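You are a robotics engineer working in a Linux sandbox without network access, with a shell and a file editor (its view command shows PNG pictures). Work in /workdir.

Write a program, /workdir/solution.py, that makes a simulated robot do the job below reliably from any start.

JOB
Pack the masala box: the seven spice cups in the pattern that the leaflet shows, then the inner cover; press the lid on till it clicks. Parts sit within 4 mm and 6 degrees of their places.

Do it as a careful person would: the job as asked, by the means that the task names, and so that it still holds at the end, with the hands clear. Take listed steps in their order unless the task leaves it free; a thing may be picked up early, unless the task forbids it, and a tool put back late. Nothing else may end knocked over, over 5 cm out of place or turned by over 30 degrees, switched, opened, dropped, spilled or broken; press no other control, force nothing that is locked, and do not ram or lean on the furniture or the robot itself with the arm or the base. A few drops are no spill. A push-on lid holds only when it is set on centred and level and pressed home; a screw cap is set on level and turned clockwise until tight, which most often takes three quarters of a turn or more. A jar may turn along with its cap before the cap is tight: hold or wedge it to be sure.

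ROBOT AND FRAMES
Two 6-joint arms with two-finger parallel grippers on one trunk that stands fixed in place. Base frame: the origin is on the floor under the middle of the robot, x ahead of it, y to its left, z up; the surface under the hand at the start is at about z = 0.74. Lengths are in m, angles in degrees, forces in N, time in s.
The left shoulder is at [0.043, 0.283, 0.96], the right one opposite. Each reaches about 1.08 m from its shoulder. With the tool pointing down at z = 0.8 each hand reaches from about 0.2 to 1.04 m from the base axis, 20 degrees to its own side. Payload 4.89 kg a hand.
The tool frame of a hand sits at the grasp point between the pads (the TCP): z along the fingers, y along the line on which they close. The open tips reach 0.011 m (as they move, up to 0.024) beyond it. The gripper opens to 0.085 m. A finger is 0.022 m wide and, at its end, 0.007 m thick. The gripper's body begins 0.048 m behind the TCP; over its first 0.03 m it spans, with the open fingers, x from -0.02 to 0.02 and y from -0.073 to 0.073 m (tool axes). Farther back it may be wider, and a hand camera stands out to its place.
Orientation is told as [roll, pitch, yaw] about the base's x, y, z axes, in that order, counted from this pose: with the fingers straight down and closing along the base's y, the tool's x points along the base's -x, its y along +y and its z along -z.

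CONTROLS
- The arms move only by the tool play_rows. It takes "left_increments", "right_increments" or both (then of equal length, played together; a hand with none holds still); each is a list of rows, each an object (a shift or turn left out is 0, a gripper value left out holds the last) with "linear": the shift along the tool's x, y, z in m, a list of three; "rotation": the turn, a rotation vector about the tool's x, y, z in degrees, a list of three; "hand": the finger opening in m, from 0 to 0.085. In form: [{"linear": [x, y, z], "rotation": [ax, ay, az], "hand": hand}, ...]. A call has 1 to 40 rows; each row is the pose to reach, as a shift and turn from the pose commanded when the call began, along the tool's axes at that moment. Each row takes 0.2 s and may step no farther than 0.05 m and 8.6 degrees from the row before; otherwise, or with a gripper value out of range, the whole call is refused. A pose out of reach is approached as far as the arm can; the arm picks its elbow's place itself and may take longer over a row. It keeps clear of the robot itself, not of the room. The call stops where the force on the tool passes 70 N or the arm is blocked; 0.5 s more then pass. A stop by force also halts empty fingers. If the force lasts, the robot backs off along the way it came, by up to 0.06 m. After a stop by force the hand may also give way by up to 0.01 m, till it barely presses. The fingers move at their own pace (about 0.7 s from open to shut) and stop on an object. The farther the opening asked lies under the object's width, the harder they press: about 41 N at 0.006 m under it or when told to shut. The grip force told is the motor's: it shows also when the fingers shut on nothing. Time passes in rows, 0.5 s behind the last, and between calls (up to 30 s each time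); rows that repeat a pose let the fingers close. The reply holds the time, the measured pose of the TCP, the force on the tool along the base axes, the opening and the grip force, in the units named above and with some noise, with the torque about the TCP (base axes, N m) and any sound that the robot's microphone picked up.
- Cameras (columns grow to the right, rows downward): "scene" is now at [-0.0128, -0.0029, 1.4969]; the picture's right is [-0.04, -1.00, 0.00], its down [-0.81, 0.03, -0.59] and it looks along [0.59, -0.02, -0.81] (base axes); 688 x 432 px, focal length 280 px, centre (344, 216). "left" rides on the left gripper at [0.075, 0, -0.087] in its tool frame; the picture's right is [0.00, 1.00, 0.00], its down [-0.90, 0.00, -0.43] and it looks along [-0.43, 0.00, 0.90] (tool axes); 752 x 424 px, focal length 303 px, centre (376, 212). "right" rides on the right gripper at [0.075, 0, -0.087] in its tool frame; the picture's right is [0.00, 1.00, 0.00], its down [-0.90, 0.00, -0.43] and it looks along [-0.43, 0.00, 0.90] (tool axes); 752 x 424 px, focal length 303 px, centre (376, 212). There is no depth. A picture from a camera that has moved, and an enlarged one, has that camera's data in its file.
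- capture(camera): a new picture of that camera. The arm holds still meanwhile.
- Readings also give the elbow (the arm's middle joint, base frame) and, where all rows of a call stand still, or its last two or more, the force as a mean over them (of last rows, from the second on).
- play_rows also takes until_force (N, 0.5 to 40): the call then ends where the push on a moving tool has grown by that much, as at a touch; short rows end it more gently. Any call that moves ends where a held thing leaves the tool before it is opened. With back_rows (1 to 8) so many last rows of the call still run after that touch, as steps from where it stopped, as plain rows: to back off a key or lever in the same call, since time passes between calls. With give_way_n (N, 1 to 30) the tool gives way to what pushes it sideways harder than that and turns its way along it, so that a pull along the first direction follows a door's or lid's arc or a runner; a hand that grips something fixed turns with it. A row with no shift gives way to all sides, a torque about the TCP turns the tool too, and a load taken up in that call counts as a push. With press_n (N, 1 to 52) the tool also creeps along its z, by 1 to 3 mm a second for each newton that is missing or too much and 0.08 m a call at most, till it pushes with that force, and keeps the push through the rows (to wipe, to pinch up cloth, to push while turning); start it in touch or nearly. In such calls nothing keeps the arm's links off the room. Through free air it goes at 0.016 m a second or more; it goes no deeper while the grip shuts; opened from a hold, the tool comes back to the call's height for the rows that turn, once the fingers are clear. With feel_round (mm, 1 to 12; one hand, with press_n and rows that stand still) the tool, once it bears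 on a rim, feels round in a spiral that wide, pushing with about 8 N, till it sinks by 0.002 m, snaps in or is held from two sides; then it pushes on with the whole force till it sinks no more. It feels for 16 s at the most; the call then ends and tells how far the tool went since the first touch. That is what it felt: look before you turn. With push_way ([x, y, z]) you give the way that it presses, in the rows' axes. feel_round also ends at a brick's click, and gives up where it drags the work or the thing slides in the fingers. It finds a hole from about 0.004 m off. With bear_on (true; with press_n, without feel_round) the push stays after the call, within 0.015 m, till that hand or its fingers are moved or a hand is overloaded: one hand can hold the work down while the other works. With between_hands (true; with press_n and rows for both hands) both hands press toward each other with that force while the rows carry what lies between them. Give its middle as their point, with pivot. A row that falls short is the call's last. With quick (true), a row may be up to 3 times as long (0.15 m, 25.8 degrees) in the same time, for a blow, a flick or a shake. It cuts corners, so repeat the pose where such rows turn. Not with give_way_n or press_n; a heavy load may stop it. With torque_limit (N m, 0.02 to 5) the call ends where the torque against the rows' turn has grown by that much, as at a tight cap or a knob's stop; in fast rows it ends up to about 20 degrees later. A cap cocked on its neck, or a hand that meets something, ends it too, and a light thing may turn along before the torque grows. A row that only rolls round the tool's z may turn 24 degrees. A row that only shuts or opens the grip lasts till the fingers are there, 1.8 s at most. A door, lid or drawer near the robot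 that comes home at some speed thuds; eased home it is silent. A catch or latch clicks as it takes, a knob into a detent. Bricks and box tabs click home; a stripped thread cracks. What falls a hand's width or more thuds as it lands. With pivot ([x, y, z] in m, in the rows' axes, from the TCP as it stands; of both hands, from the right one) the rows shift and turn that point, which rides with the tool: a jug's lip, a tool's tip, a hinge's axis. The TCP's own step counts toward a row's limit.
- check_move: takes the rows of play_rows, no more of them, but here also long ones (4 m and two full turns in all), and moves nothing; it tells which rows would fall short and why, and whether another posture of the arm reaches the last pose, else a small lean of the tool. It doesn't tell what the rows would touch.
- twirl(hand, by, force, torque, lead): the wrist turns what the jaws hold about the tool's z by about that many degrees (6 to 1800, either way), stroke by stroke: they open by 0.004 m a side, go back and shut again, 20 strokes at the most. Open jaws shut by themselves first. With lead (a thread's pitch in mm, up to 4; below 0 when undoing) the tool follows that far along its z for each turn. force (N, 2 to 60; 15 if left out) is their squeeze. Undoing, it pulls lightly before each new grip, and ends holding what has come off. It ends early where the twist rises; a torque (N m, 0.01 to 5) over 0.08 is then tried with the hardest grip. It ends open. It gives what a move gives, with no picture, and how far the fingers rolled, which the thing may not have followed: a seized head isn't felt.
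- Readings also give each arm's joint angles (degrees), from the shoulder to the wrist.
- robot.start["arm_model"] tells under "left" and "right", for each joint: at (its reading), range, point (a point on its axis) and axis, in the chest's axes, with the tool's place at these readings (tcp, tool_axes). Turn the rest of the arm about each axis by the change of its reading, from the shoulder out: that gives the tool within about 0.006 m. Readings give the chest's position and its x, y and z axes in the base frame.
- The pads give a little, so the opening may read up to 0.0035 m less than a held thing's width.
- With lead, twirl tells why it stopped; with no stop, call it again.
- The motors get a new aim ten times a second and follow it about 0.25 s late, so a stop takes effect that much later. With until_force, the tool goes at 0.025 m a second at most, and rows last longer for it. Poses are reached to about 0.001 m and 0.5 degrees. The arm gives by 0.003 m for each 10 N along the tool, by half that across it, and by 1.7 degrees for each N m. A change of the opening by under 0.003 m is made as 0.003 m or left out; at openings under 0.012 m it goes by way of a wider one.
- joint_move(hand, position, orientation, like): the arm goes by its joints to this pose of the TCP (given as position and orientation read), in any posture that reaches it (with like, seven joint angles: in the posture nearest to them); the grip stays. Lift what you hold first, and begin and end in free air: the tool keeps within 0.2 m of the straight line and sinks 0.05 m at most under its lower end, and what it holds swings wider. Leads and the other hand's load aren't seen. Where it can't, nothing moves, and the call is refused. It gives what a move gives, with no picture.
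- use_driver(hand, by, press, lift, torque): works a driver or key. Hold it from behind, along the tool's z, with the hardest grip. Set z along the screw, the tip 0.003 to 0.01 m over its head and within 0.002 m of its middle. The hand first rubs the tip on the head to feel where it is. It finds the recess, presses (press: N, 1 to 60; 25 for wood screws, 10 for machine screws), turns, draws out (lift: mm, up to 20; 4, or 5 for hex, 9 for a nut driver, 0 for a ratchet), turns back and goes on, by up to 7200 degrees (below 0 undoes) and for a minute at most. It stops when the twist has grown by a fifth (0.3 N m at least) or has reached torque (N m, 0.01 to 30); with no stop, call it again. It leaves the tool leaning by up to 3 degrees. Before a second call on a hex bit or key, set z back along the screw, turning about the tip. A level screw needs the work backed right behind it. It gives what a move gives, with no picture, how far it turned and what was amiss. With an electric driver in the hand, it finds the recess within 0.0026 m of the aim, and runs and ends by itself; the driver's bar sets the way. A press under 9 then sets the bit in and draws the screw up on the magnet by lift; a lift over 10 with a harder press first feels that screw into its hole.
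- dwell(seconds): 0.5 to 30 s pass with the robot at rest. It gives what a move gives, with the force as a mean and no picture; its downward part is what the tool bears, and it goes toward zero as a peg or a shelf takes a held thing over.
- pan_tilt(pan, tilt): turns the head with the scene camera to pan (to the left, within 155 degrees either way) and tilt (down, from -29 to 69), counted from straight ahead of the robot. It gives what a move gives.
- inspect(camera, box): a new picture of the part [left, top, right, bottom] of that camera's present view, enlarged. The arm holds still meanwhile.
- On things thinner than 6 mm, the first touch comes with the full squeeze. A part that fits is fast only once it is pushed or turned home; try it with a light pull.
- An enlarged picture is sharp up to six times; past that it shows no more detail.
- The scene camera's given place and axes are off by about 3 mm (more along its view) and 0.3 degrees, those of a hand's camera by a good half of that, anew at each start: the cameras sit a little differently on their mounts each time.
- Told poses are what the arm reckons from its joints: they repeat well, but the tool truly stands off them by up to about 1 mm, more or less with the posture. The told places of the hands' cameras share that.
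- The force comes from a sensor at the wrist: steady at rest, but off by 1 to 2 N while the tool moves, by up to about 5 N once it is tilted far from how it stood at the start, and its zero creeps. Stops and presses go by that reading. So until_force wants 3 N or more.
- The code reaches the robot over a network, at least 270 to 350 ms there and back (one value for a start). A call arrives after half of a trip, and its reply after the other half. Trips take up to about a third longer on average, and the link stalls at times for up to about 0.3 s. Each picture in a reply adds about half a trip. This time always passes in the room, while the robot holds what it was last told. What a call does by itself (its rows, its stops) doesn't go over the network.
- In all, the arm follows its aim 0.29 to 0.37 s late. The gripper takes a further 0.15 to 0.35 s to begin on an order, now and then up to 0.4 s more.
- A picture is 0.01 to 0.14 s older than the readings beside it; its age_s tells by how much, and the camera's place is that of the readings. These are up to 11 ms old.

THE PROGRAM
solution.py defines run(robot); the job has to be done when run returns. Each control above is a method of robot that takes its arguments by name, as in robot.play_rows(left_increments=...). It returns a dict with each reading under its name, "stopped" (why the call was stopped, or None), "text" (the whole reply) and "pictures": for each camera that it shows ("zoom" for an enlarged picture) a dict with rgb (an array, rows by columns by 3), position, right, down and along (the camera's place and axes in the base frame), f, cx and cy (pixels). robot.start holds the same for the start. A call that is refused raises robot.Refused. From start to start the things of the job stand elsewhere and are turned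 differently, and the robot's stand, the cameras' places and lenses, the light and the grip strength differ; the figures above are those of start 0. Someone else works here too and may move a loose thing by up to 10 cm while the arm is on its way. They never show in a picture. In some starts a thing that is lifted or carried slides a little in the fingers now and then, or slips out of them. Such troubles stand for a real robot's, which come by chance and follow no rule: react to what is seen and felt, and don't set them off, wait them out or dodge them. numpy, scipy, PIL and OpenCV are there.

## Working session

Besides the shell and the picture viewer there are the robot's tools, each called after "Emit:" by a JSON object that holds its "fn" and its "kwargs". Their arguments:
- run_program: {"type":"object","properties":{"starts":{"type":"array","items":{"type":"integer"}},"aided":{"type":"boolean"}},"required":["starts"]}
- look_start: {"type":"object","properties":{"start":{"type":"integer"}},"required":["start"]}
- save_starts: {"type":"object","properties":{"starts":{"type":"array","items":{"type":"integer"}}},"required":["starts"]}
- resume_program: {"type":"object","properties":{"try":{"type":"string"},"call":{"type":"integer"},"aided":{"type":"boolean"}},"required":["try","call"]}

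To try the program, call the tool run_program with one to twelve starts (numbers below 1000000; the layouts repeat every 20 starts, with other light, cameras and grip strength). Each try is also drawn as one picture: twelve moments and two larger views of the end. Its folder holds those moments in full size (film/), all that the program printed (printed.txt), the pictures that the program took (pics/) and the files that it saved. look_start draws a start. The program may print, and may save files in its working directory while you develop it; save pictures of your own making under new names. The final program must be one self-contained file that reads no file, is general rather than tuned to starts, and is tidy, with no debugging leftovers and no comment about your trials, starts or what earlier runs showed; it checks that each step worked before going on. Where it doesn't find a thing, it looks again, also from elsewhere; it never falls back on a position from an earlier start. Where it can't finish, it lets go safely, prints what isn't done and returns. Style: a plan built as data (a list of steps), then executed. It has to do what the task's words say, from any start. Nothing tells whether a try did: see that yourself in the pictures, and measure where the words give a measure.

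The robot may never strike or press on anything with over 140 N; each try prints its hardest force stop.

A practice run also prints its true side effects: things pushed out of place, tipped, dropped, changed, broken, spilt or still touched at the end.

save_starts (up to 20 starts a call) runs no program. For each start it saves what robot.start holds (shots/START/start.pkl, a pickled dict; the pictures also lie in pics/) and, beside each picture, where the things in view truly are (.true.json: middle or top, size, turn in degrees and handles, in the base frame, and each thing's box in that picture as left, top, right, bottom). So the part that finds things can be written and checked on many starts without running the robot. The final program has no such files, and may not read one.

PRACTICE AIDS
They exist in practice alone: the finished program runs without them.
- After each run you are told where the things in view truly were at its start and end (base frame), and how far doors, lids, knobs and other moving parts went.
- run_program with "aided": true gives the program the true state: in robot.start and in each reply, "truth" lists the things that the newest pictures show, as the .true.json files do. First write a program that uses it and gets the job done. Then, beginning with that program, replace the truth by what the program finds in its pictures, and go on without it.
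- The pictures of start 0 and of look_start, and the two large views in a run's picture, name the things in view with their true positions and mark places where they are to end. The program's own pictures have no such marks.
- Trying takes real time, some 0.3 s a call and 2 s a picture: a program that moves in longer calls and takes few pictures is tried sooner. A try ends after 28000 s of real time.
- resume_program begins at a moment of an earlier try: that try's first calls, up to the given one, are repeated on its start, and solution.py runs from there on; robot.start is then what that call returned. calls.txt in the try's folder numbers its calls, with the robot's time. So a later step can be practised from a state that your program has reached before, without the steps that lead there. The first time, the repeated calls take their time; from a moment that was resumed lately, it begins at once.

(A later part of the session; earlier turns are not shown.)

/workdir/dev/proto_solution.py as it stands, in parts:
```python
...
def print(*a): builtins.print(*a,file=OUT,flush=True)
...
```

View /workdir/runs/024_start1023/film.png

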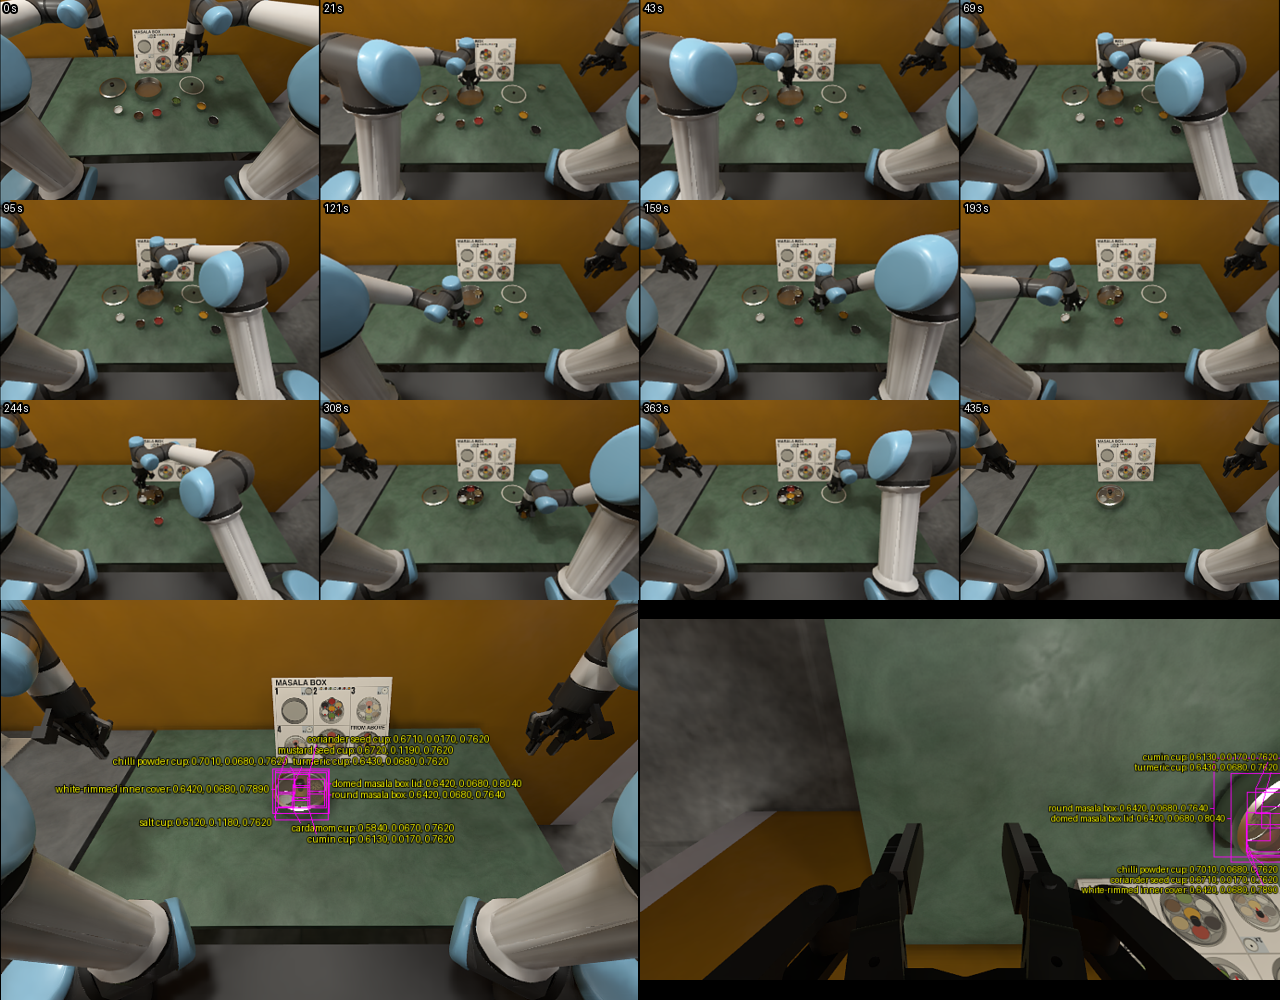

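```bash
cd /workdir && ls runs/024_start1022/pics | grep png | tr '\n' ' '; python3 - <<'E'
import json,glob,numpy as np
# find the pairs: a low look (at the fingers) followed by a high look without a grip in between
for s in (1021,1022,1023,1029):
    L=[l.split() for l in open(f'runs/024_start{s}/calls.txt')]
    print(s,''.join({'play_rows':'r','capture':'C','inspect':'i','pan_tilt':'p'}.get(l[3],'?') for l in L if len(l)>3))
E
```

```text
000_left.png 000_right.png 000_scene.png 005_scene.png 006_zoom.png 008_scene.png 009_zoom.png 010_zoom.png 011_zoom.png 012_zoom.png 015_left.png 022_left.png 025_left.png 029_right.png 037_right.png 040_right.png 042_right.png 045_right.png 050_right.png 053_right.png 058_right.png 062_left.png 065_left.png 070_left.png 072_left.png 077_left.png 081_right.png 083_right.png 088_right.png 090_right.png 095_right.png 099_left.png 101_left.png 104_left.png 106_left.png 109_left.png 113_left.png 116_left.png 121_left.png 124_right.png 127_right.png 131_right.png 134_right.png 138_right.png 141_right.png 143_right.png 147_right.png 150_right.png 154_right.png 157_right.png 159_right.png 163_right.png 165_right.png 168_right.png 172_right.png 174_right.png 177_zoom.png 179_right.png 181_right.png 183_right.png 188_right.png 190_right.png 194_right.png 198_left.png 200_left.png 202_left.png 207_left.png 209_left.png 213_left.png 217_right.png 223_right.png 1021 rrpCipCiiiirCrrrrCrCrrCrrrrCrCrCrCrrrCrCrCrCrrrCrrCrCrrrCrCrrrCrrCrCrrrCrCrCrrrCrrCrCrrrCrCrrrCrrCrCrrrCrCrrrCrrCrCrrrCrCrrrCrrCrCrrrCrCrrrCrCrirCrCrCrrrCrCrrrCrrCrCrCrrCrCrCrCrrrCrCrrrCrrCrrrrrCr
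1022 rrpCipCiiiirCrrrrCrCrrCrrrrCrCrCrCrrrCrCrrrCrrCrCrrrCrCrrrCrrCrCrrrCrCrrrCrrCrCrrCrCrCrrrCrCrrrCrrCrCrrrCrCrrrCrCrCrrrCrCrrrCrCrCrrrCrCrCrrrCrCrirCrCrCrrrCrCrrrCrrCrCrCrrrCrCrrrCrrCrrrrrCr
1023 rrpCipCiiiirCrrrrCrCrrCrrrrCrCrCrCrrrCrCrCrrrCrrCrCrrrCrCrrrCrrCrCrrrCrCrrrCrrCrCrrCrCrCrrrCrCrrrCrrCrCrrrCrCrrrCrrCrCrrrCrCrrrCrrCrCrrrCrCrCrrrCrrCrirCrCrCrrrCrCrrrCrrCrCrCrrrCrCrrrCrCrrrrrCr
1029 rrpCipCiiiirCrrrrCrCrrCrrrrCrCrCrCrrrCrCrCrrrCrrCrCrrrCrCrrrCrrCrCrrrCrCrrrCrrCrCrrrCrCrrrCrrCrCrrCrCrCrrrCrCrCrrrCrrCrCrrrCrCrrrCrrCrCrrrCrCrCrrrCrrCrirCrCrCrrrCrCrrrCrrCrCrCrrrCrCrrrCrCrrrrrCr
```

```bash
cd /workdir && python3 - <<'E'
import glob,cv2,numpy as np,re,os
rows=[]
for s in (1021,1022,1023,1029):
    d=f'runs/024_start{s}'
    L=[l.split() for l in open(d+'/calls.txt')]; seq=''.join({'play_rows':'r','capture':'C','inspect':'i','pan_tilt':'p'}.get(l[3],'?') for l in L if len(l)>3)
    P=[p for p in sorted(glob.glob(d+'/pics/*.png')) if not os.path.basename(p).startswith('000') and 'zoom' not in p]
    k=[m.start() for m in re.finditer('(?=CrCrrCrCrC)',seq) if m.start()>30][-1 if s==1021 else 0]
    n=seq[:k].count('C')
    ims=[]
    for p in P[n:n+3]:
        i=cv2.resize(cv2.imread(p),(500,282),interpolation=cv2.INTER_AREA); cv2.putText(i,f'{s} '+os.path.basename(p),(4,18),0,0.6,(0,255,255),2); ims.append(i)
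    rows.append(np.hstack(ims))
cv2.imwrite('view/a.png',np.vstack(rows))
E
```

```text
(no output)
```

View /workdir/view/a.png

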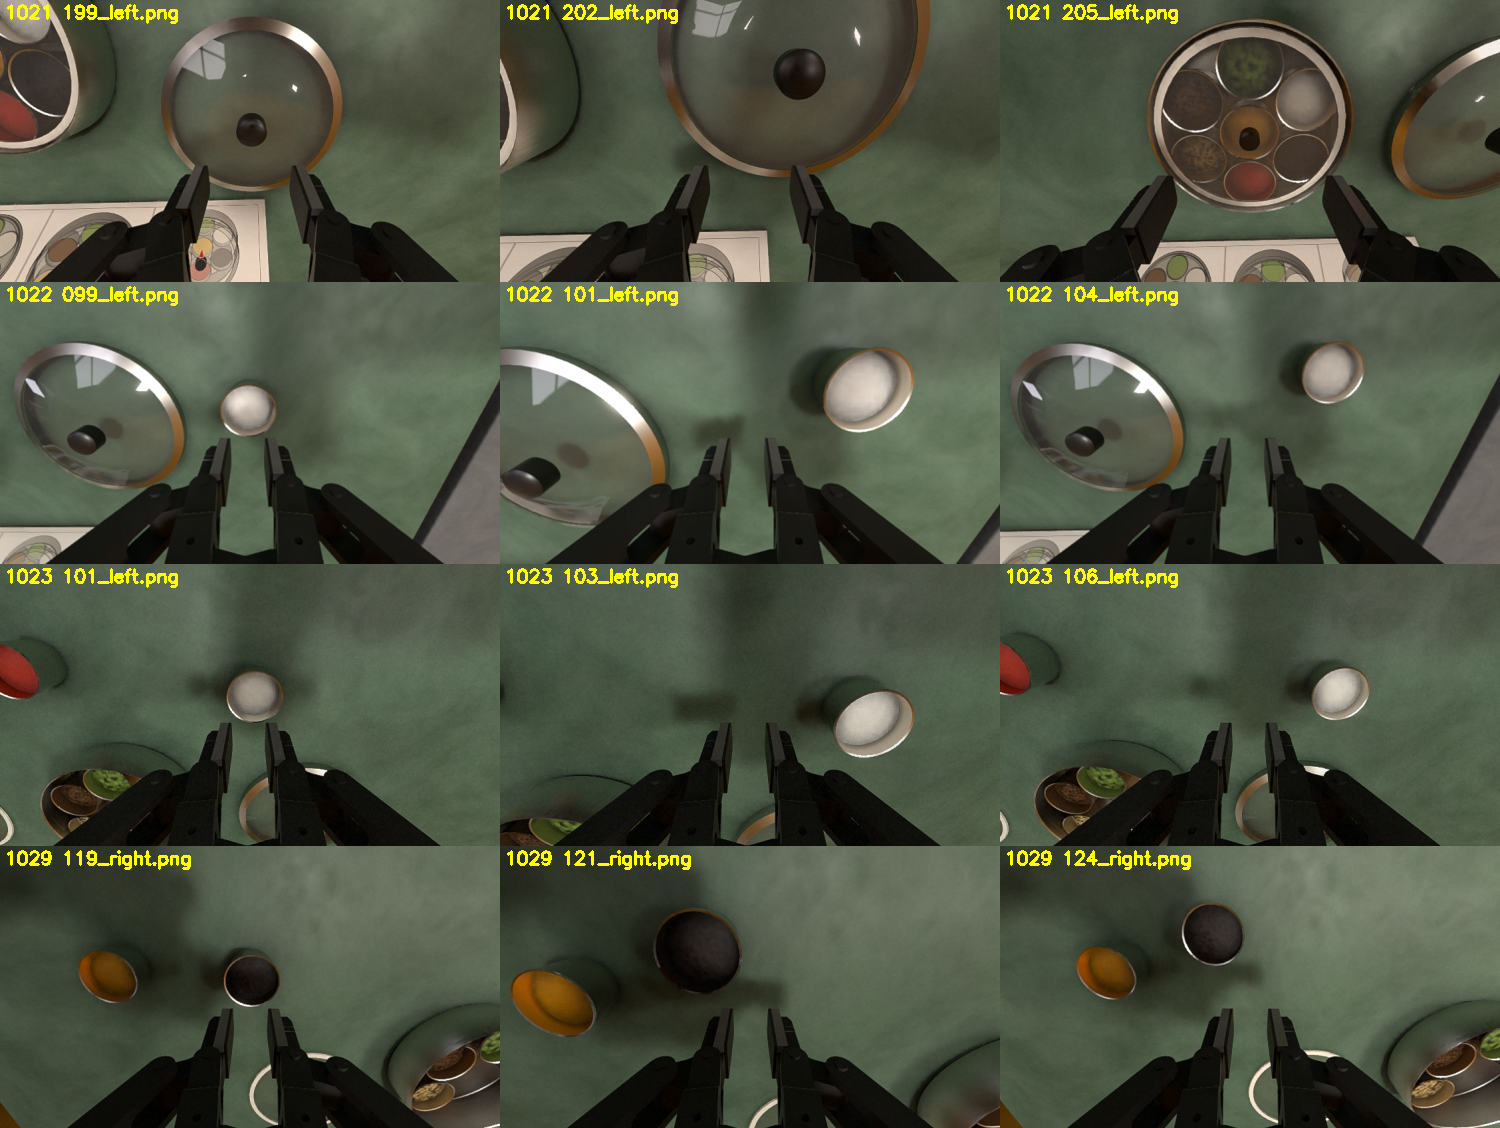

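Emit:
{"fn": "run_program", "kwargs": {"starts": [1030,1031,1032,1033,1034,1035,1036,1037,1038,1039]}}

```text
start 1030: the program ran to its end; ended at 445 s after 202 calls; force stops 0; side effects: none; picture: runs/025_start1030/film.png
truly, at the start (base frame, m): round masala box middle [0.824, 0.005, 0.764], turned -85.0 degrees; turmeric cup middle [0.618, -0.031, 0.758], turned 50.0 degrees; chilli powder cup middle [0.642, 0.164, 0.758], turned 107.0 degrees; mustard seed cup middle [0.827, -0.178, 0.758], turned -75.0 degrees; salt cup middle [0.618, 0.329, 0.758], turned -126.0 degrees; cardamom cup middle [0.523, -0.228, 0.758], turned 122.0 degrees; cumin cup middle [0.592, 0.057, 0.758], turned 168.0 degrees; coriander seed cup middle [0.524, -0.087, 0.758], turned 78.0 degrees; white-rimmed inner cover middle [0.896, -0.375, 0.749], turned 92.0 degrees; domed masala box lid middle [0.808, 0.25, 0.763], turned -88.0 degrees
truly, at the end (base frame, m): round masala box middle [0.784, -0.011, 0.764], turned -84.0 degrees; turmeric cup middle [0.785, -0.011, 0.762], turned 49.0 degrees; chilli powder cup middle [0.843, -0.011, 0.762], turned 107.0 degrees; mustard seed cup middle [0.813, 0.04, 0.762], turned -16.0 degrees; salt cup middle [0.756, 0.04, 0.762], turned 175.0 degrees; cardamom cup middle [0.727, -0.011, 0.762], turned 120.0 degrees; cumin cup middle [0.755, -0.062, 0.762], turned -132.0 degrees; coriander seed cup middle [0.814, -0.06, 0.762], turned 18.0 degrees; white-rimmed inner cover middle [0.783, -0.011, 0.789], turned 91.0 degrees; domed masala box lid middle [0.784, -0.01, 0.804], turned -86.0 degrees
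The box is packed and its lid has clicked home.

start 1031: the program ran to its end; ended at 451 s after 202 calls; force stops 0; side effects: none; picture: runs/025_start1031/film.png
truly, at the start (base frame, m): round masala box middle [0.679, -0.002, 0.764], turned -91.0 degrees; turmeric cup middle [0.818, -0.025, 0.758], turned 86.0 degrees; chilli powder cup middle [0.531, 0.005, 0.758], turned 125.0 degrees; mustard seed cup middle [0.439, -0.041, 0.758], turned -110.0 degrees; salt cup middle [0.403, 0.157, 0.758], turned 13.0 degrees; cardamom cup middle [0.575, -0.311, 0.758], turned 165.0 degrees; cumin cup middle [0.563, 0.232, 0.758], turned 100.0 degrees; coriander seed cup middle [0.758, -0.398, 0.758], turned -101.0 degrees; white-rimmed inner cover middle [0.746, -0.232, 0.749], turned -92.0 degrees; domed masala box lid middle [0.728, 0.261, 0.763], turned -104.0 degrees
truly, at the end (base frame, m): round masala box middle [0.679, -0.002, 0.764], turned -91.0 degrees; turmeric cup middle [0.679, -0.002, 0.762], turned 86.0 degrees; chilli powder cup middle [0.738, -0.003, 0.762], turned 125.0 degrees; mustard seed cup middle [0.708, 0.048, 0.762], turned -50.0 degrees; salt cup middle [0.65, 0.048, 0.762], turned -47.0 degrees; cardamom cup middle [0.621, -0.002, 0.762], turned 165.0 degrees; cumin cup middle [0.65, -0.053, 0.762], turned 162.0 degrees; coriander seed cup middle [0.708, -0.053, 0.762], turned -160.0 degrees; white-rimmed inner cover middle [0.68, -0.003, 0.789], turned -92.0 degrees; domed masala box lid middle [0.679, -0.002, 0.803], turned -103.0 degrees
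set cup no. 2 in its place: the cup no. 2 has been moved
The box is packed and its lid has clicked home.

start 1032: the program ran to its end; ended at 418 s after 193 calls; force stops 0; side effects: none; picture: runs/025_start1032/film.png
truly, at the start (base frame, m): round masala box middle [0.714, -0.097, 0.764], turned 9.0 degrees; turmeric cup middle [0.446, -0.414, 0.758], turned -4.0 degrees; chilli powder cup middle [0.549, -0.115, 0.758], turned 134.0 degrees; mustard seed cup middle [0.547, -0.274, 0.758], turned -58.0 degrees; salt cup middle [0.515, 0.224, 0.758], turned -175.0 degrees; cardamom cup middle [0.705, -0.497, 0.758], turned -85.0 degrees; cumin cup middle [0.698, 0.312, 0.758], turned 108.0 degrees; coriander seed cup middle [0.533, -0.425, 0.758], turned 4.0 degrees; white-rimmed inner cover middle [0.726, -0.327, 0.749], turned -85.0 degrees; domed masala box lid middle [0.753, 0.138, 0.763], turned -81.0 degrees; masala box leaflet middle [0.974, -0.09, 0.873], turned -90.0 degrees
truly, at the end (base frame, m): round masala box middle [0.714, -0.096, 0.764], turned 9.0 degrees; turmeric cup middle [0.715, -0.096, 0.762], turned -4.0 degrees; chilli powder cup middle [0.772, -0.096, 0.762], turned 134.0 degrees; mustard seed cup middle [0.743, -0.046, 0.762], turned 2.0 degrees; salt cup middle [0.686, -0.045, 0.762], turned 124.0 degrees; cardamom cup middle [0.656, -0.097, 0.762], turned -86.0 degrees; cumin cup middle [0.685, -0.147, 0.762], turned 167.0 degrees; coriander seed cup middle [0.743, -0.147, 0.762], turned -56.0 degrees; white-rimmed inner cover middle [0.714, -0.097, 0.789], turned -84.0 degrees; domed masala box lid middle [0.714, -0.096, 0.803], turned -81.0 degrees
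The box is packed and its lid has clicked home.

start 1033: the program ran to its end; ended at 444 s after 198 calls; force stops 0; side effects: none; picture: runs/025_start1033/film.png
truly, at the start (base frame, m): round masala box middle [0.675, -0.093, 0.764], turned -87.0 degrees; turmeric cup middle [0.473, -0.235, 0.758], turned 151.0 degrees; chilli powder cup middle [0.494, 0.328, 0.758], turned 87.0 degrees; mustard seed cup middle [0.536, -0.377, 0.758], turned 58.0 degrees; salt cup middle [0.8, 0.059, 0.758], turned -154.0 degrees; cardamom cup middle [0.504, -0.055, 0.758], turned 0.0 degrees; cumin cup middle [0.429, 0.193, 0.758], turned 131.0 degrees; coriander seed cup middle [0.578, -0.531, 0.758], turned 52.0 degrees; white-rimmed inner cover middle [0.745, -0.342, 0.749], turned -101.0 degrees; domed masala box lid middle [0.752, 0.241, 0.763], turned 172.0 degrees; masala box leaflet middle [0.973, -0.084, 0.873], turned -90.0 degrees
truly, at the end (base frame, m): round masala box middle [0.675, -0.093, 0.764], turned -87.0 degrees; turmeric cup middle [0.675, -0.093, 0.762], turned 150.0 degrees; chilli powder cup middle [0.733, -0.093, 0.762], turned 88.0 degrees; mustard seed cup middle [0.704, -0.043, 0.762], turned 119.0 degrees; salt cup middle [0.647, -0.042, 0.762], turned 146.0 degrees; cardamom cup middle [0.616, -0.092, 0.762], turned 0.0 degrees; cumin cup middle [0.646, -0.144, 0.762], turned -168.0 degrees; coriander seed cup middle [0.704, -0.143, 0.762], turned -8.0 degrees; white-rimmed inner cover middle [0.676, -0.093, 0.789], turned -101.0 degrees; domed masala box lid middle [0.675, -0.093, 0.803], turned 172.0 degrees
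set cup no. 2 in its place: the cup no. 2 has been moved
The box is packed and its lid has clicked home.

start 1034: the program ran to its end; ended at 408 s after 191 calls; force stops 0; side effects: none; picture: runs/025_start1034/film.png
truly, at the start (base frame, m): round masala box middle [0.678, -0.028, 0.764], turned -88.0 degrees; turmeric cup middle [0.476, -0.338, 0.758], turned -113.0 degrees; chilli powder cup middle [0.511, 0.014, 0.758], turned 168.0 degrees; mustard seed cup middle [0.452, -0.443, 0.758], turned 108.0 degrees; salt cup middle [0.683, 0.39, 0.758], turned 57.0 degrees; cardamom cup middle [0.543, -0.249, 0.758], turned 6.0 degrees; cumin cup middle [0.442, 0.213, 0.758], turned -37.0 degrees; coriander seed cup middle [0.75, -0.428, 0.758], turned -53.0 degrees; white-rimmed inner cover middle [0.717, -0.244, 0.749], turned -78.0 degrees; domed masala box lid middle [0.712, 0.193, 0.763], turned -86.0 degrees
truly, at the end (base frame, m): round masala box middle [0.678, -0.028, 0.764], turned -88.0 degrees; turmeric cup middle [0.677, -0.028, 0.762], turned -114.0 degrees; chilli powder cup middle [0.735, -0.028, 0.762], turned 167.0 degrees; mustard seed cup middle [0.706, 0.022, 0.762], turned 169.0 degrees; salt cup middle [0.648, 0.023, 0.762], turned -2.0 degrees; cardamom cup middle [0.619, -0.028, 0.762], turned 7.0 degrees; cumin cup middle [0.648, -0.078, 0.762], turned 23.0 degrees; coriander seed cup middle [0.706, -0.079, 0.762], turned -115.0 degrees; white-rimmed inner cover middle [0.678, -0.028, 0.789], turned -77.0 degrees; domed masala box lid middle [0.678, -0.028, 0.803], turned -86.0 degrees
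The box is packed and its lid has clicked home.

start 1035: the program ran to its end; ended at 395 s after 181 calls; force stops 0; side effects: none; picture: runs/025_start1035/film.png
truly, at the start (base frame, m): round masala box middle [0.709, -0.161, 0.764], turned 81.0 degrees; turmeric cup middle [0.532, -0.26, 0.758], turned -29.0 degrees; chilli powder cup middle [0.603, 0.128, 0.758], turned 26.0 degrees; mustard seed cup middle [0.415, -0.367, 0.758], turned -41.0 degrees; salt cup middle [0.498, 0.258, 0.758], turned 78.0 degrees; cardamom cup middle [0.519, -0.354, 0.758], turned -18.0 degrees; cumin cup middle [0.496, -0.046, 0.758], turned 47.0 degrees; coriander seed cup middle [0.733, -0.608, 0.758], turned 180.0 degrees; white-rimmed inner cover middle [0.732, -0.383, 0.749], turned -175.0 degrees; domed masala box lid middle [0.753, 0.071, 0.763], turned -89.0 degrees
truly, at the end (base frame, m): round masala box middle [0.709, -0.161, 0.764], turned 81.0 degrees; turmeric cup middle [0.71, -0.162, 0.762], turned -29.0 degrees; chilli powder cup middle [0.769, -0.162, 0.762], turned 27.0 degrees; mustard seed cup middle [0.739, -0.112, 0.762], turned 19.0 degrees; salt cup middle [0.681, -0.112, 0.762], turned 18.0 degrees; cardamom cup middle [0.651, -0.162, 0.762], turned -18.0 degrees; cumin cup middle [0.68, -0.212, 0.762], turned 106.0 degrees; coriander seed cup middle [0.74, -0.212, 0.762], turned 120.0 degrees; white-rimmed inner cover middle [0.709, -0.163, 0.789], turned -175.0 degrees; domed masala box lid middle [0.709, -0.161, 0.803], turned -85.0 degrees
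The box is packed and its lid has clicked home.

start 1036: the program ran to its end; ended at 452 s after 205 calls; force stops 0; side effects: none; picture: runs/025_start1036/film.png
truly, at the start (base frame, m): round masala box middle [0.638, 0.064, 0.764], turned -89.0 degrees; turmeric cup middle [0.558, -0.122, 0.758], turned -39.0 degrees; chilli powder cup middle [0.553, 0.251, 0.758], turned -153.0 degrees; mustard seed cup middle [0.532, -0.31, 0.758], turned -139.0 degrees; salt cup middle [0.408, 0.075, 0.758], turned 94.0 degrees; cardamom cup middle [0.692, -0.095, 0.758], turned -119.0 degrees; cumin cup middle [0.739, 0.422, 0.758], turned -40.0 degrees; coriander seed cup middle [0.448, -0.066, 0.758], turned -174.0 degrees; white-rimmed inner cover middle [0.75, -0.25, 0.749], turned 3.0 degrees; domed masala box lid middle [0.534, 0.472, 0.763], turned -109.0 degrees
truly, at the end (base frame, m): round masala box middle [0.638, 0.064, 0.764], turned -89.0 degrees; turmeric cup middle [0.639, 0.063, 0.762], turned -38.0 degrees; chilli powder cup middle [0.698, 0.064, 0.762], turned -152.0 degrees; mustard seed cup middle [0.667, 0.114, 0.762], turned -78.0 degrees; salt cup middle [0.61, 0.113, 0.762], turned 33.0 degrees; cardamom cup middle [0.581, 0.064, 0.762], turned -118.0 degrees; cumin cup middle [0.61, 0.014, 0.762], turned 21.0 degrees; coriander seed cup middle [0.668, 0.013, 0.762], turned 125.0 degrees; white-rimmed inner cover middle [0.639, 0.064, 0.789], turned 4.0 degrees; domed masala box lid middle [0.638, 0.064, 0.803], turned -107.0 degrees
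lay the inner cover on the cups: the inner cover slipped out of the fingers
The box is packed and its lid has clicked home.

start 1037: the program ran to its end; ended at 419 s after 191 calls; force stops 0; side effects: none; picture: runs/025_start1037/film.png
truly, at the start (base frame, m): round masala box middle [0.764, -0.048, 0.764], turned -90.0 degrees; turmeric cup middle [0.581, -0.262, 0.758], turned 19.0 degrees; chilli powder cup middle [0.601, -0.033, 0.758], turned 31.0 degrees; mustard seed cup middle [0.468, -0.264, 0.758], turned 138.0 degrees; salt cup middle [0.573, 0.28, 0.758], turned -2.0 degrees; cardamom cup middle [0.522, -0.398, 0.758], turned -94.0 degrees; cumin cup middle [0.565, 0.064, 0.758], turned 37.0 degrees; coriander seed cup middle [0.743, -0.521, 0.758], turned -61.0 degrees; white-rimmed inner cover middle [0.765, -0.298, 0.749], turned -81.0 degrees; domed masala box lid middle [0.739, 0.219, 0.763], turned 87.0 degrees
truly, at the end (base frame, m): round masala box middle [0.764, -0.048, 0.764], turned -90.0 degrees; turmeric cup middle [0.764, -0.048, 0.762], turned 19.0 degrees; chilli powder cup middle [0.823, -0.048, 0.762], turned 30.0 degrees; mustard seed cup middle [0.794, 0.004, 0.762], turned -162.0 degrees; salt cup middle [0.735, 0.003, 0.762], turned -61.0 degrees; cardamom cup middle [0.706, -0.048, 0.762], turned -93.0 degrees; cumin cup middle [0.735, -0.1, 0.762], turned 96.0 degrees; coriander seed cup middle [0.794, -0.1, 0.762], turned -120.0 degrees; white-rimmed inner cover middle [0.764, -0.048, 0.789], turned -81.0 degrees; domed masala box lid middle [0.764, -0.048, 0.803], turned 87.0 degrees
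The box is packed and its lid has clicked home.

start 1038: the program ran to its end; ended at 404 s after 187 calls; force stops 0; side effects: none; picture: runs/025_start1038/film.png
truly, at the start (base frame, m): round masala box middle [0.65, -0.038, 0.764], turned -92.0 degrees; turmeric cup middle [0.428, -0.257, 0.758], turned -160.0 degrees; chilli powder cup middle [0.487, -0.018, 0.758], turned -53.0 degrees; mustard seed cup middle [0.447, -0.472, 0.758], turned 130.0 degrees; salt cup middle [0.514, 0.397, 0.758], turned 152.0 degrees; cardamom cup middle [0.379, -0.05, 0.758], turned 93.0 degrees; cumin cup middle [0.447, 0.145, 0.758], turned -99.0 degrees; coriander seed cup middle [0.527, -0.281, 0.758], turned 97.0 degrees; white-rimmed inner cover middle [0.702, -0.292, 0.749], turned -108.0 degrees; domed masala box lid middle [0.703, 0.188, 0.763], turned -95.0 degrees; masala box leaflet middle [0.926, -0.013, 0.873], turned -90.0 degrees
truly, at the end (base frame, m): round masala box middle [0.65, -0.038, 0.764], turned -92.0 degrees; turmeric cup middle [0.65, -0.038, 0.762], turned -159.0 degrees; chilli powder cup middle [0.709, -0.037, 0.762], turned -53.0 degrees; mustard seed cup middle [0.679, 0.013, 0.762], turned -169.0 degrees; salt cup middle [0.621, 0.013, 0.762], turned 92.0 degrees; cardamom cup middle [0.592, -0.038, 0.762], turned 92.0 degrees; cumin cup middle [0.621, -0.089, 0.762], turned -39.0 degrees; coriander seed cup middle [0.679, -0.088, 0.762], turned 36.0 degrees; white-rimmed inner cover middle [0.651, -0.039, 0.789], turned -107.0 degrees; domed masala box lid middle [0.65, -0.038, 0.803], turned -95.0 degrees
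The box is packed and its lid has clicked home.

start 1039: the program ran to its end; ended at 418 s after 189 calls; force stops 0; side effects: none; picture: runs/025_start1039/film.png
truly, at the start (base frame, m): round masala box middle [0.74, 0.014, 0.764], turned -82.0 degrees; turmeric cup middle [0.585, -0.245, 0.758], turned -90.0 degrees; chilli powder cup middle [0.417, 0.047, 0.758], turned 89.0 degrees; mustard seed cup middle [0.496, -0.242, 0.758], turned 97.0 degrees; salt cup middle [0.523, 0.328, 0.758], turned -85.0 degrees; cardamom cup middle [0.499, -0.144, 0.758], turned 153.0 degrees; cumin cup middle [0.542, -0.007, 0.758], turned -122.0 degrees; coriander seed cup middle [0.82, -0.445, 0.758], turned -107.0 degrees; white-rimmed inner cover middle [0.734, -0.218, 0.749], turned -100.0 degrees; domed masala box lid middle [0.721, 0.264, 0.763], turned -91.0 degrees
truly, at the end (base frame, m): round masala box middle [0.741, 0.014, 0.764], turned -82.0 degrees; turmeric cup middle [0.739, 0.013, 0.762], turned -89.0 degrees; chilli powder cup middle [0.799, 0.014, 0.762], turned 89.0 degrees; mustard seed cup middle [0.77, 0.063, 0.762], turned 156.0 degrees; salt cup middle [0.712, 0.063, 0.762], turned -145.0 degrees; cardamom cup middle [0.683, 0.013, 0.762], turned 151.0 degrees; cumin cup middle [0.711, -0.038, 0.762], turned -61.0 degrees; coriander seed cup middle [0.769, -0.038, 0.762], turned -168.0 degrees; white-rimmed inner cover middle [0.742, 0.013, 0.789], turned -100.0 degrees; domed masala box lid middle [0.741, 0.014, 0.804], turned -91.0 degrees
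The box is packed and its lid has clicked home.
```

```bash
cd /workdir && python3 - <<'E'
import numpy as np
D={1030:".784 -.011 .785 -.011 .843 -.011 .813 .04 .756 .04 .727 -.011 .755 -.062 .814 -.06 .783 -.011 .784 -.01",
1031:".679 -.002 .679 -.002 .738 -.003 .708 .048 .65 .048 .621 -.002 .65 -.053 .708 -.053 .68 -.003 .679 -.002",
1032:".714 -.096 .715 -.096 .772 -.096 .743 -.046 .686 -.045 .656 -.097 .685 -.147 .743 -.147 .714 -.097 .714 -.096",
1033:".675 -.093 .675 -.093 .733 -.093 .704 -.043 .647 -.042 .616 -.092 .646 -.144 .704 -.143 .676 -.093 .675 -.093",
1034:".678 -.028 .677 -.028 .735 -.028 .706 .022 .648 .023 .619 -.028 .648 -.078 .706 -.079 .678 -.028 .678 -.028",
1035:".709 -.161 .71 -.162 .769 -.162 .739 -.112 .681 -.112 .651 -.162 .68 -.212 .74 -.212 .709 -.163 .709 -.161",
1036:".638 .064 .639 .063 .698 .064 .667 .114 .61 .113 .581 .064 .61 .014 .668 .013 .639 .064 .638 .064",
1037:".764 -.048 .764 -.048 .823 -.048 .794 .004 .735 .003 .706 -.048 .735 -.1 .794 -.1 .764 -.048 .764 -.048",
1038:".65 -.038 .65 -.038 .709 -.037 .679 .013 .621 .013 .592 -.038 .621 -.089 .679 -.088 .651 -.039 .65 -.038",
1039:".741 .014 .739 .013 .799 .014 .77 .063 .712 .063 .683 .013 .711 -.038 .769 -.038 .742 .013 .741 .014"}
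W=np.array([[0,0]]+[[.058*np.cos(a),.058*np.sin(a)] for a in np.radians([0,60,120,180,-120,-60])]+[[0,0]]*2)
for s,t in D.items():
    p=np.array(t.split(),float).reshape(-1,2); print(s,np.round(np.linalg.norm(p[1:]-p[0]-W,axis=1)*1e3,1))
import glob,cv2,re,os
rows=[]
for s in (1031,1033):
    d=f'runs/025_start{s}'
    L=[l.split() for l in open(d+'/calls.txt')]; seq=''.join({'play_rows':'r','capture':'C','inspect':'i','pan_tilt':'p'}.get(l[3],'?') for l in L if len(l)>3)
    P=[p for p in sorted(glob.glob(d+'/pics/*.png')) if not os.path.basename(p).startswith('000') and 'zoom' not in p]
    k=[m.start() for m in re.finditer('(?=CrCrrCrCrC)',seq) if m.start()>30][0]
    n=seq[:k].count('C'); ims=[]
    for p in P[n:n+3]:
        i=cv2.resize(cv2.imread(p),(500,282),interpolation=cv2.INTER_AREA); cv2.putText(i,f'{s} '+os.path.basename(p),(4,18),0,0.6,(0,255,255),2); ims.append(i)
    rows.append(np.hstack(ims))
Z=[p for p in sorted(glob.glob('runs/025_start1036/pics/*zoom.png'))]
ims=[]
for p in (Z[0],Z[-1],sorted(glob.glob('runs/025_start1036/pics/*t.png'))[-1]):
    i=cv2.imread(p); k=min(500/i.shape[1],400/i.shape[0]); i=cv2.resize(i,None,fx=k,fy=k,interpolation=cv2.INTER_AREA); c=np.zeros((400,500,3),np.uint8); c[:i.shape[0],:i.shape[1]]=i[:400,:500]; ims.append(c)
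rows.append(np.hstack(ims))
cv2.imwrite('view/a.png',np.vstack(rows))
E
cat dev/vision.py dev/main.py | cmp - solution.py && cmp solution.py runs/025_start1039/solution.py && echo same
```

```text
1030 [1.  1.  0.8 1.3 1.  0.8 1.6 1.  1. ]
1031 [0.  1.4 0.2 0.2 0.  0.8 0.8 1.4 0. ]
1032 [1.  0.  0.2 1.3 1.  0.8 0.8 1.  0. ]
1033 [0.  0.  0.2 1.3 1.4 0.8 0.2 1.  0. ]
1034 [1.  1.  1.  1.3 1.  1.  1.3 0.  0. ]
1035 [1.4 2.2 1.6 1.6 1.  0.8 2.1 2.  0. ]
1036 [1.4 2.  0.2 1.6 1.  1.  1.3 1.  0. ]
1037 [0.  1.  2.  0.8 0.  1.8 2.  0.  0. ]
1038 [0.  1.4 0.8 0.8 0.  0.8 0.2 1.4 0. ]
1039 [2.2 0.  1.2 1.2 1.  2.  2.  1.4 0. ]
same
```

View /workdir/view/a.png

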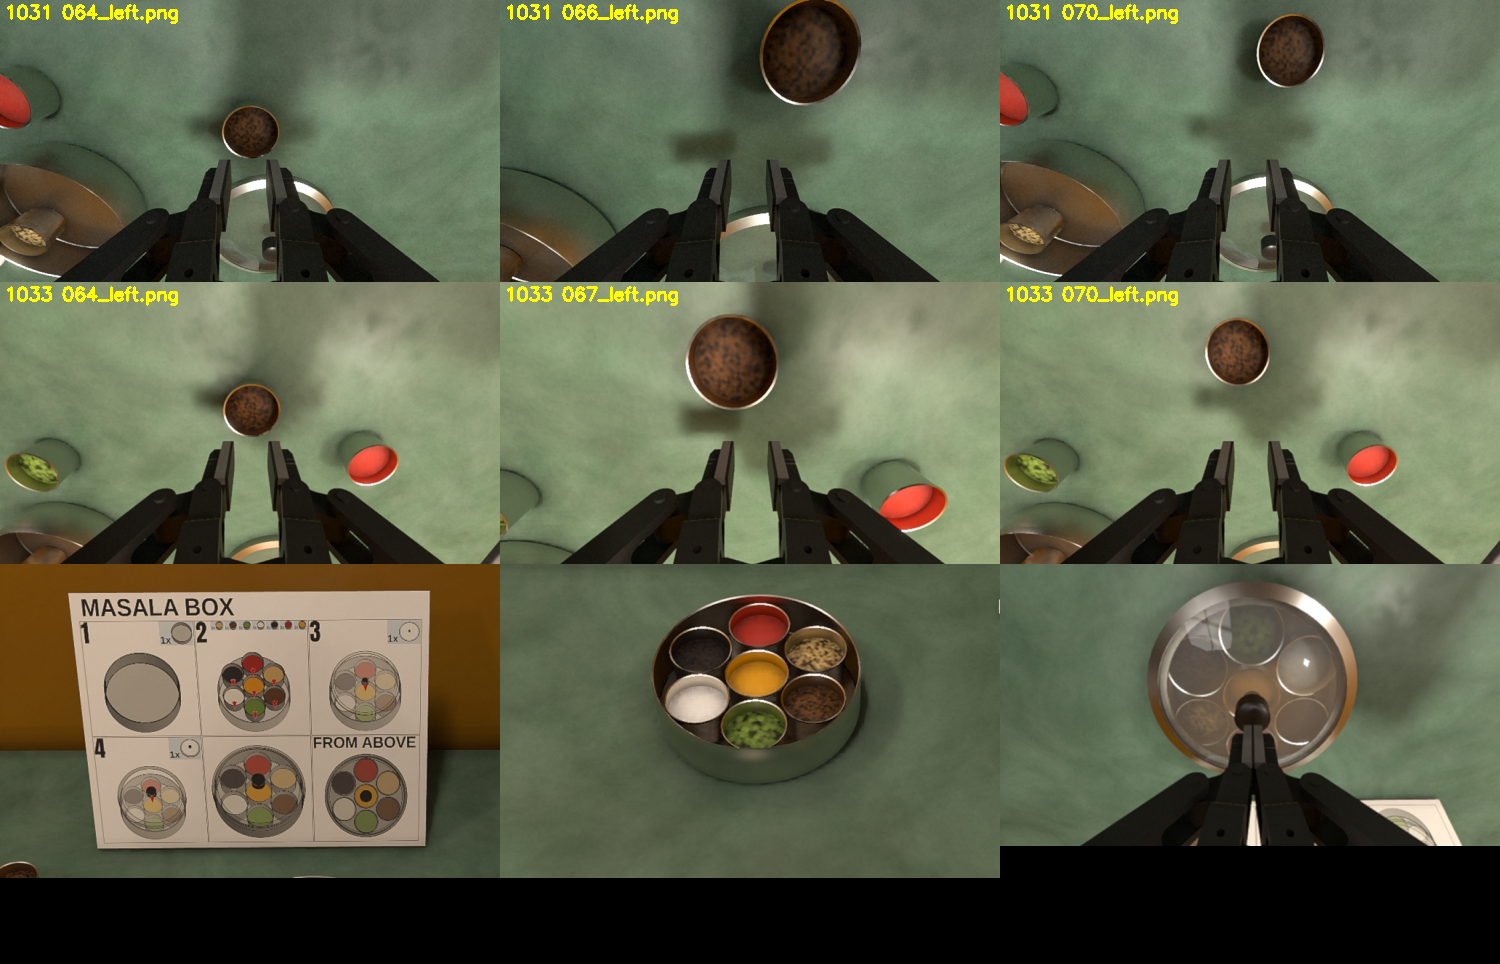

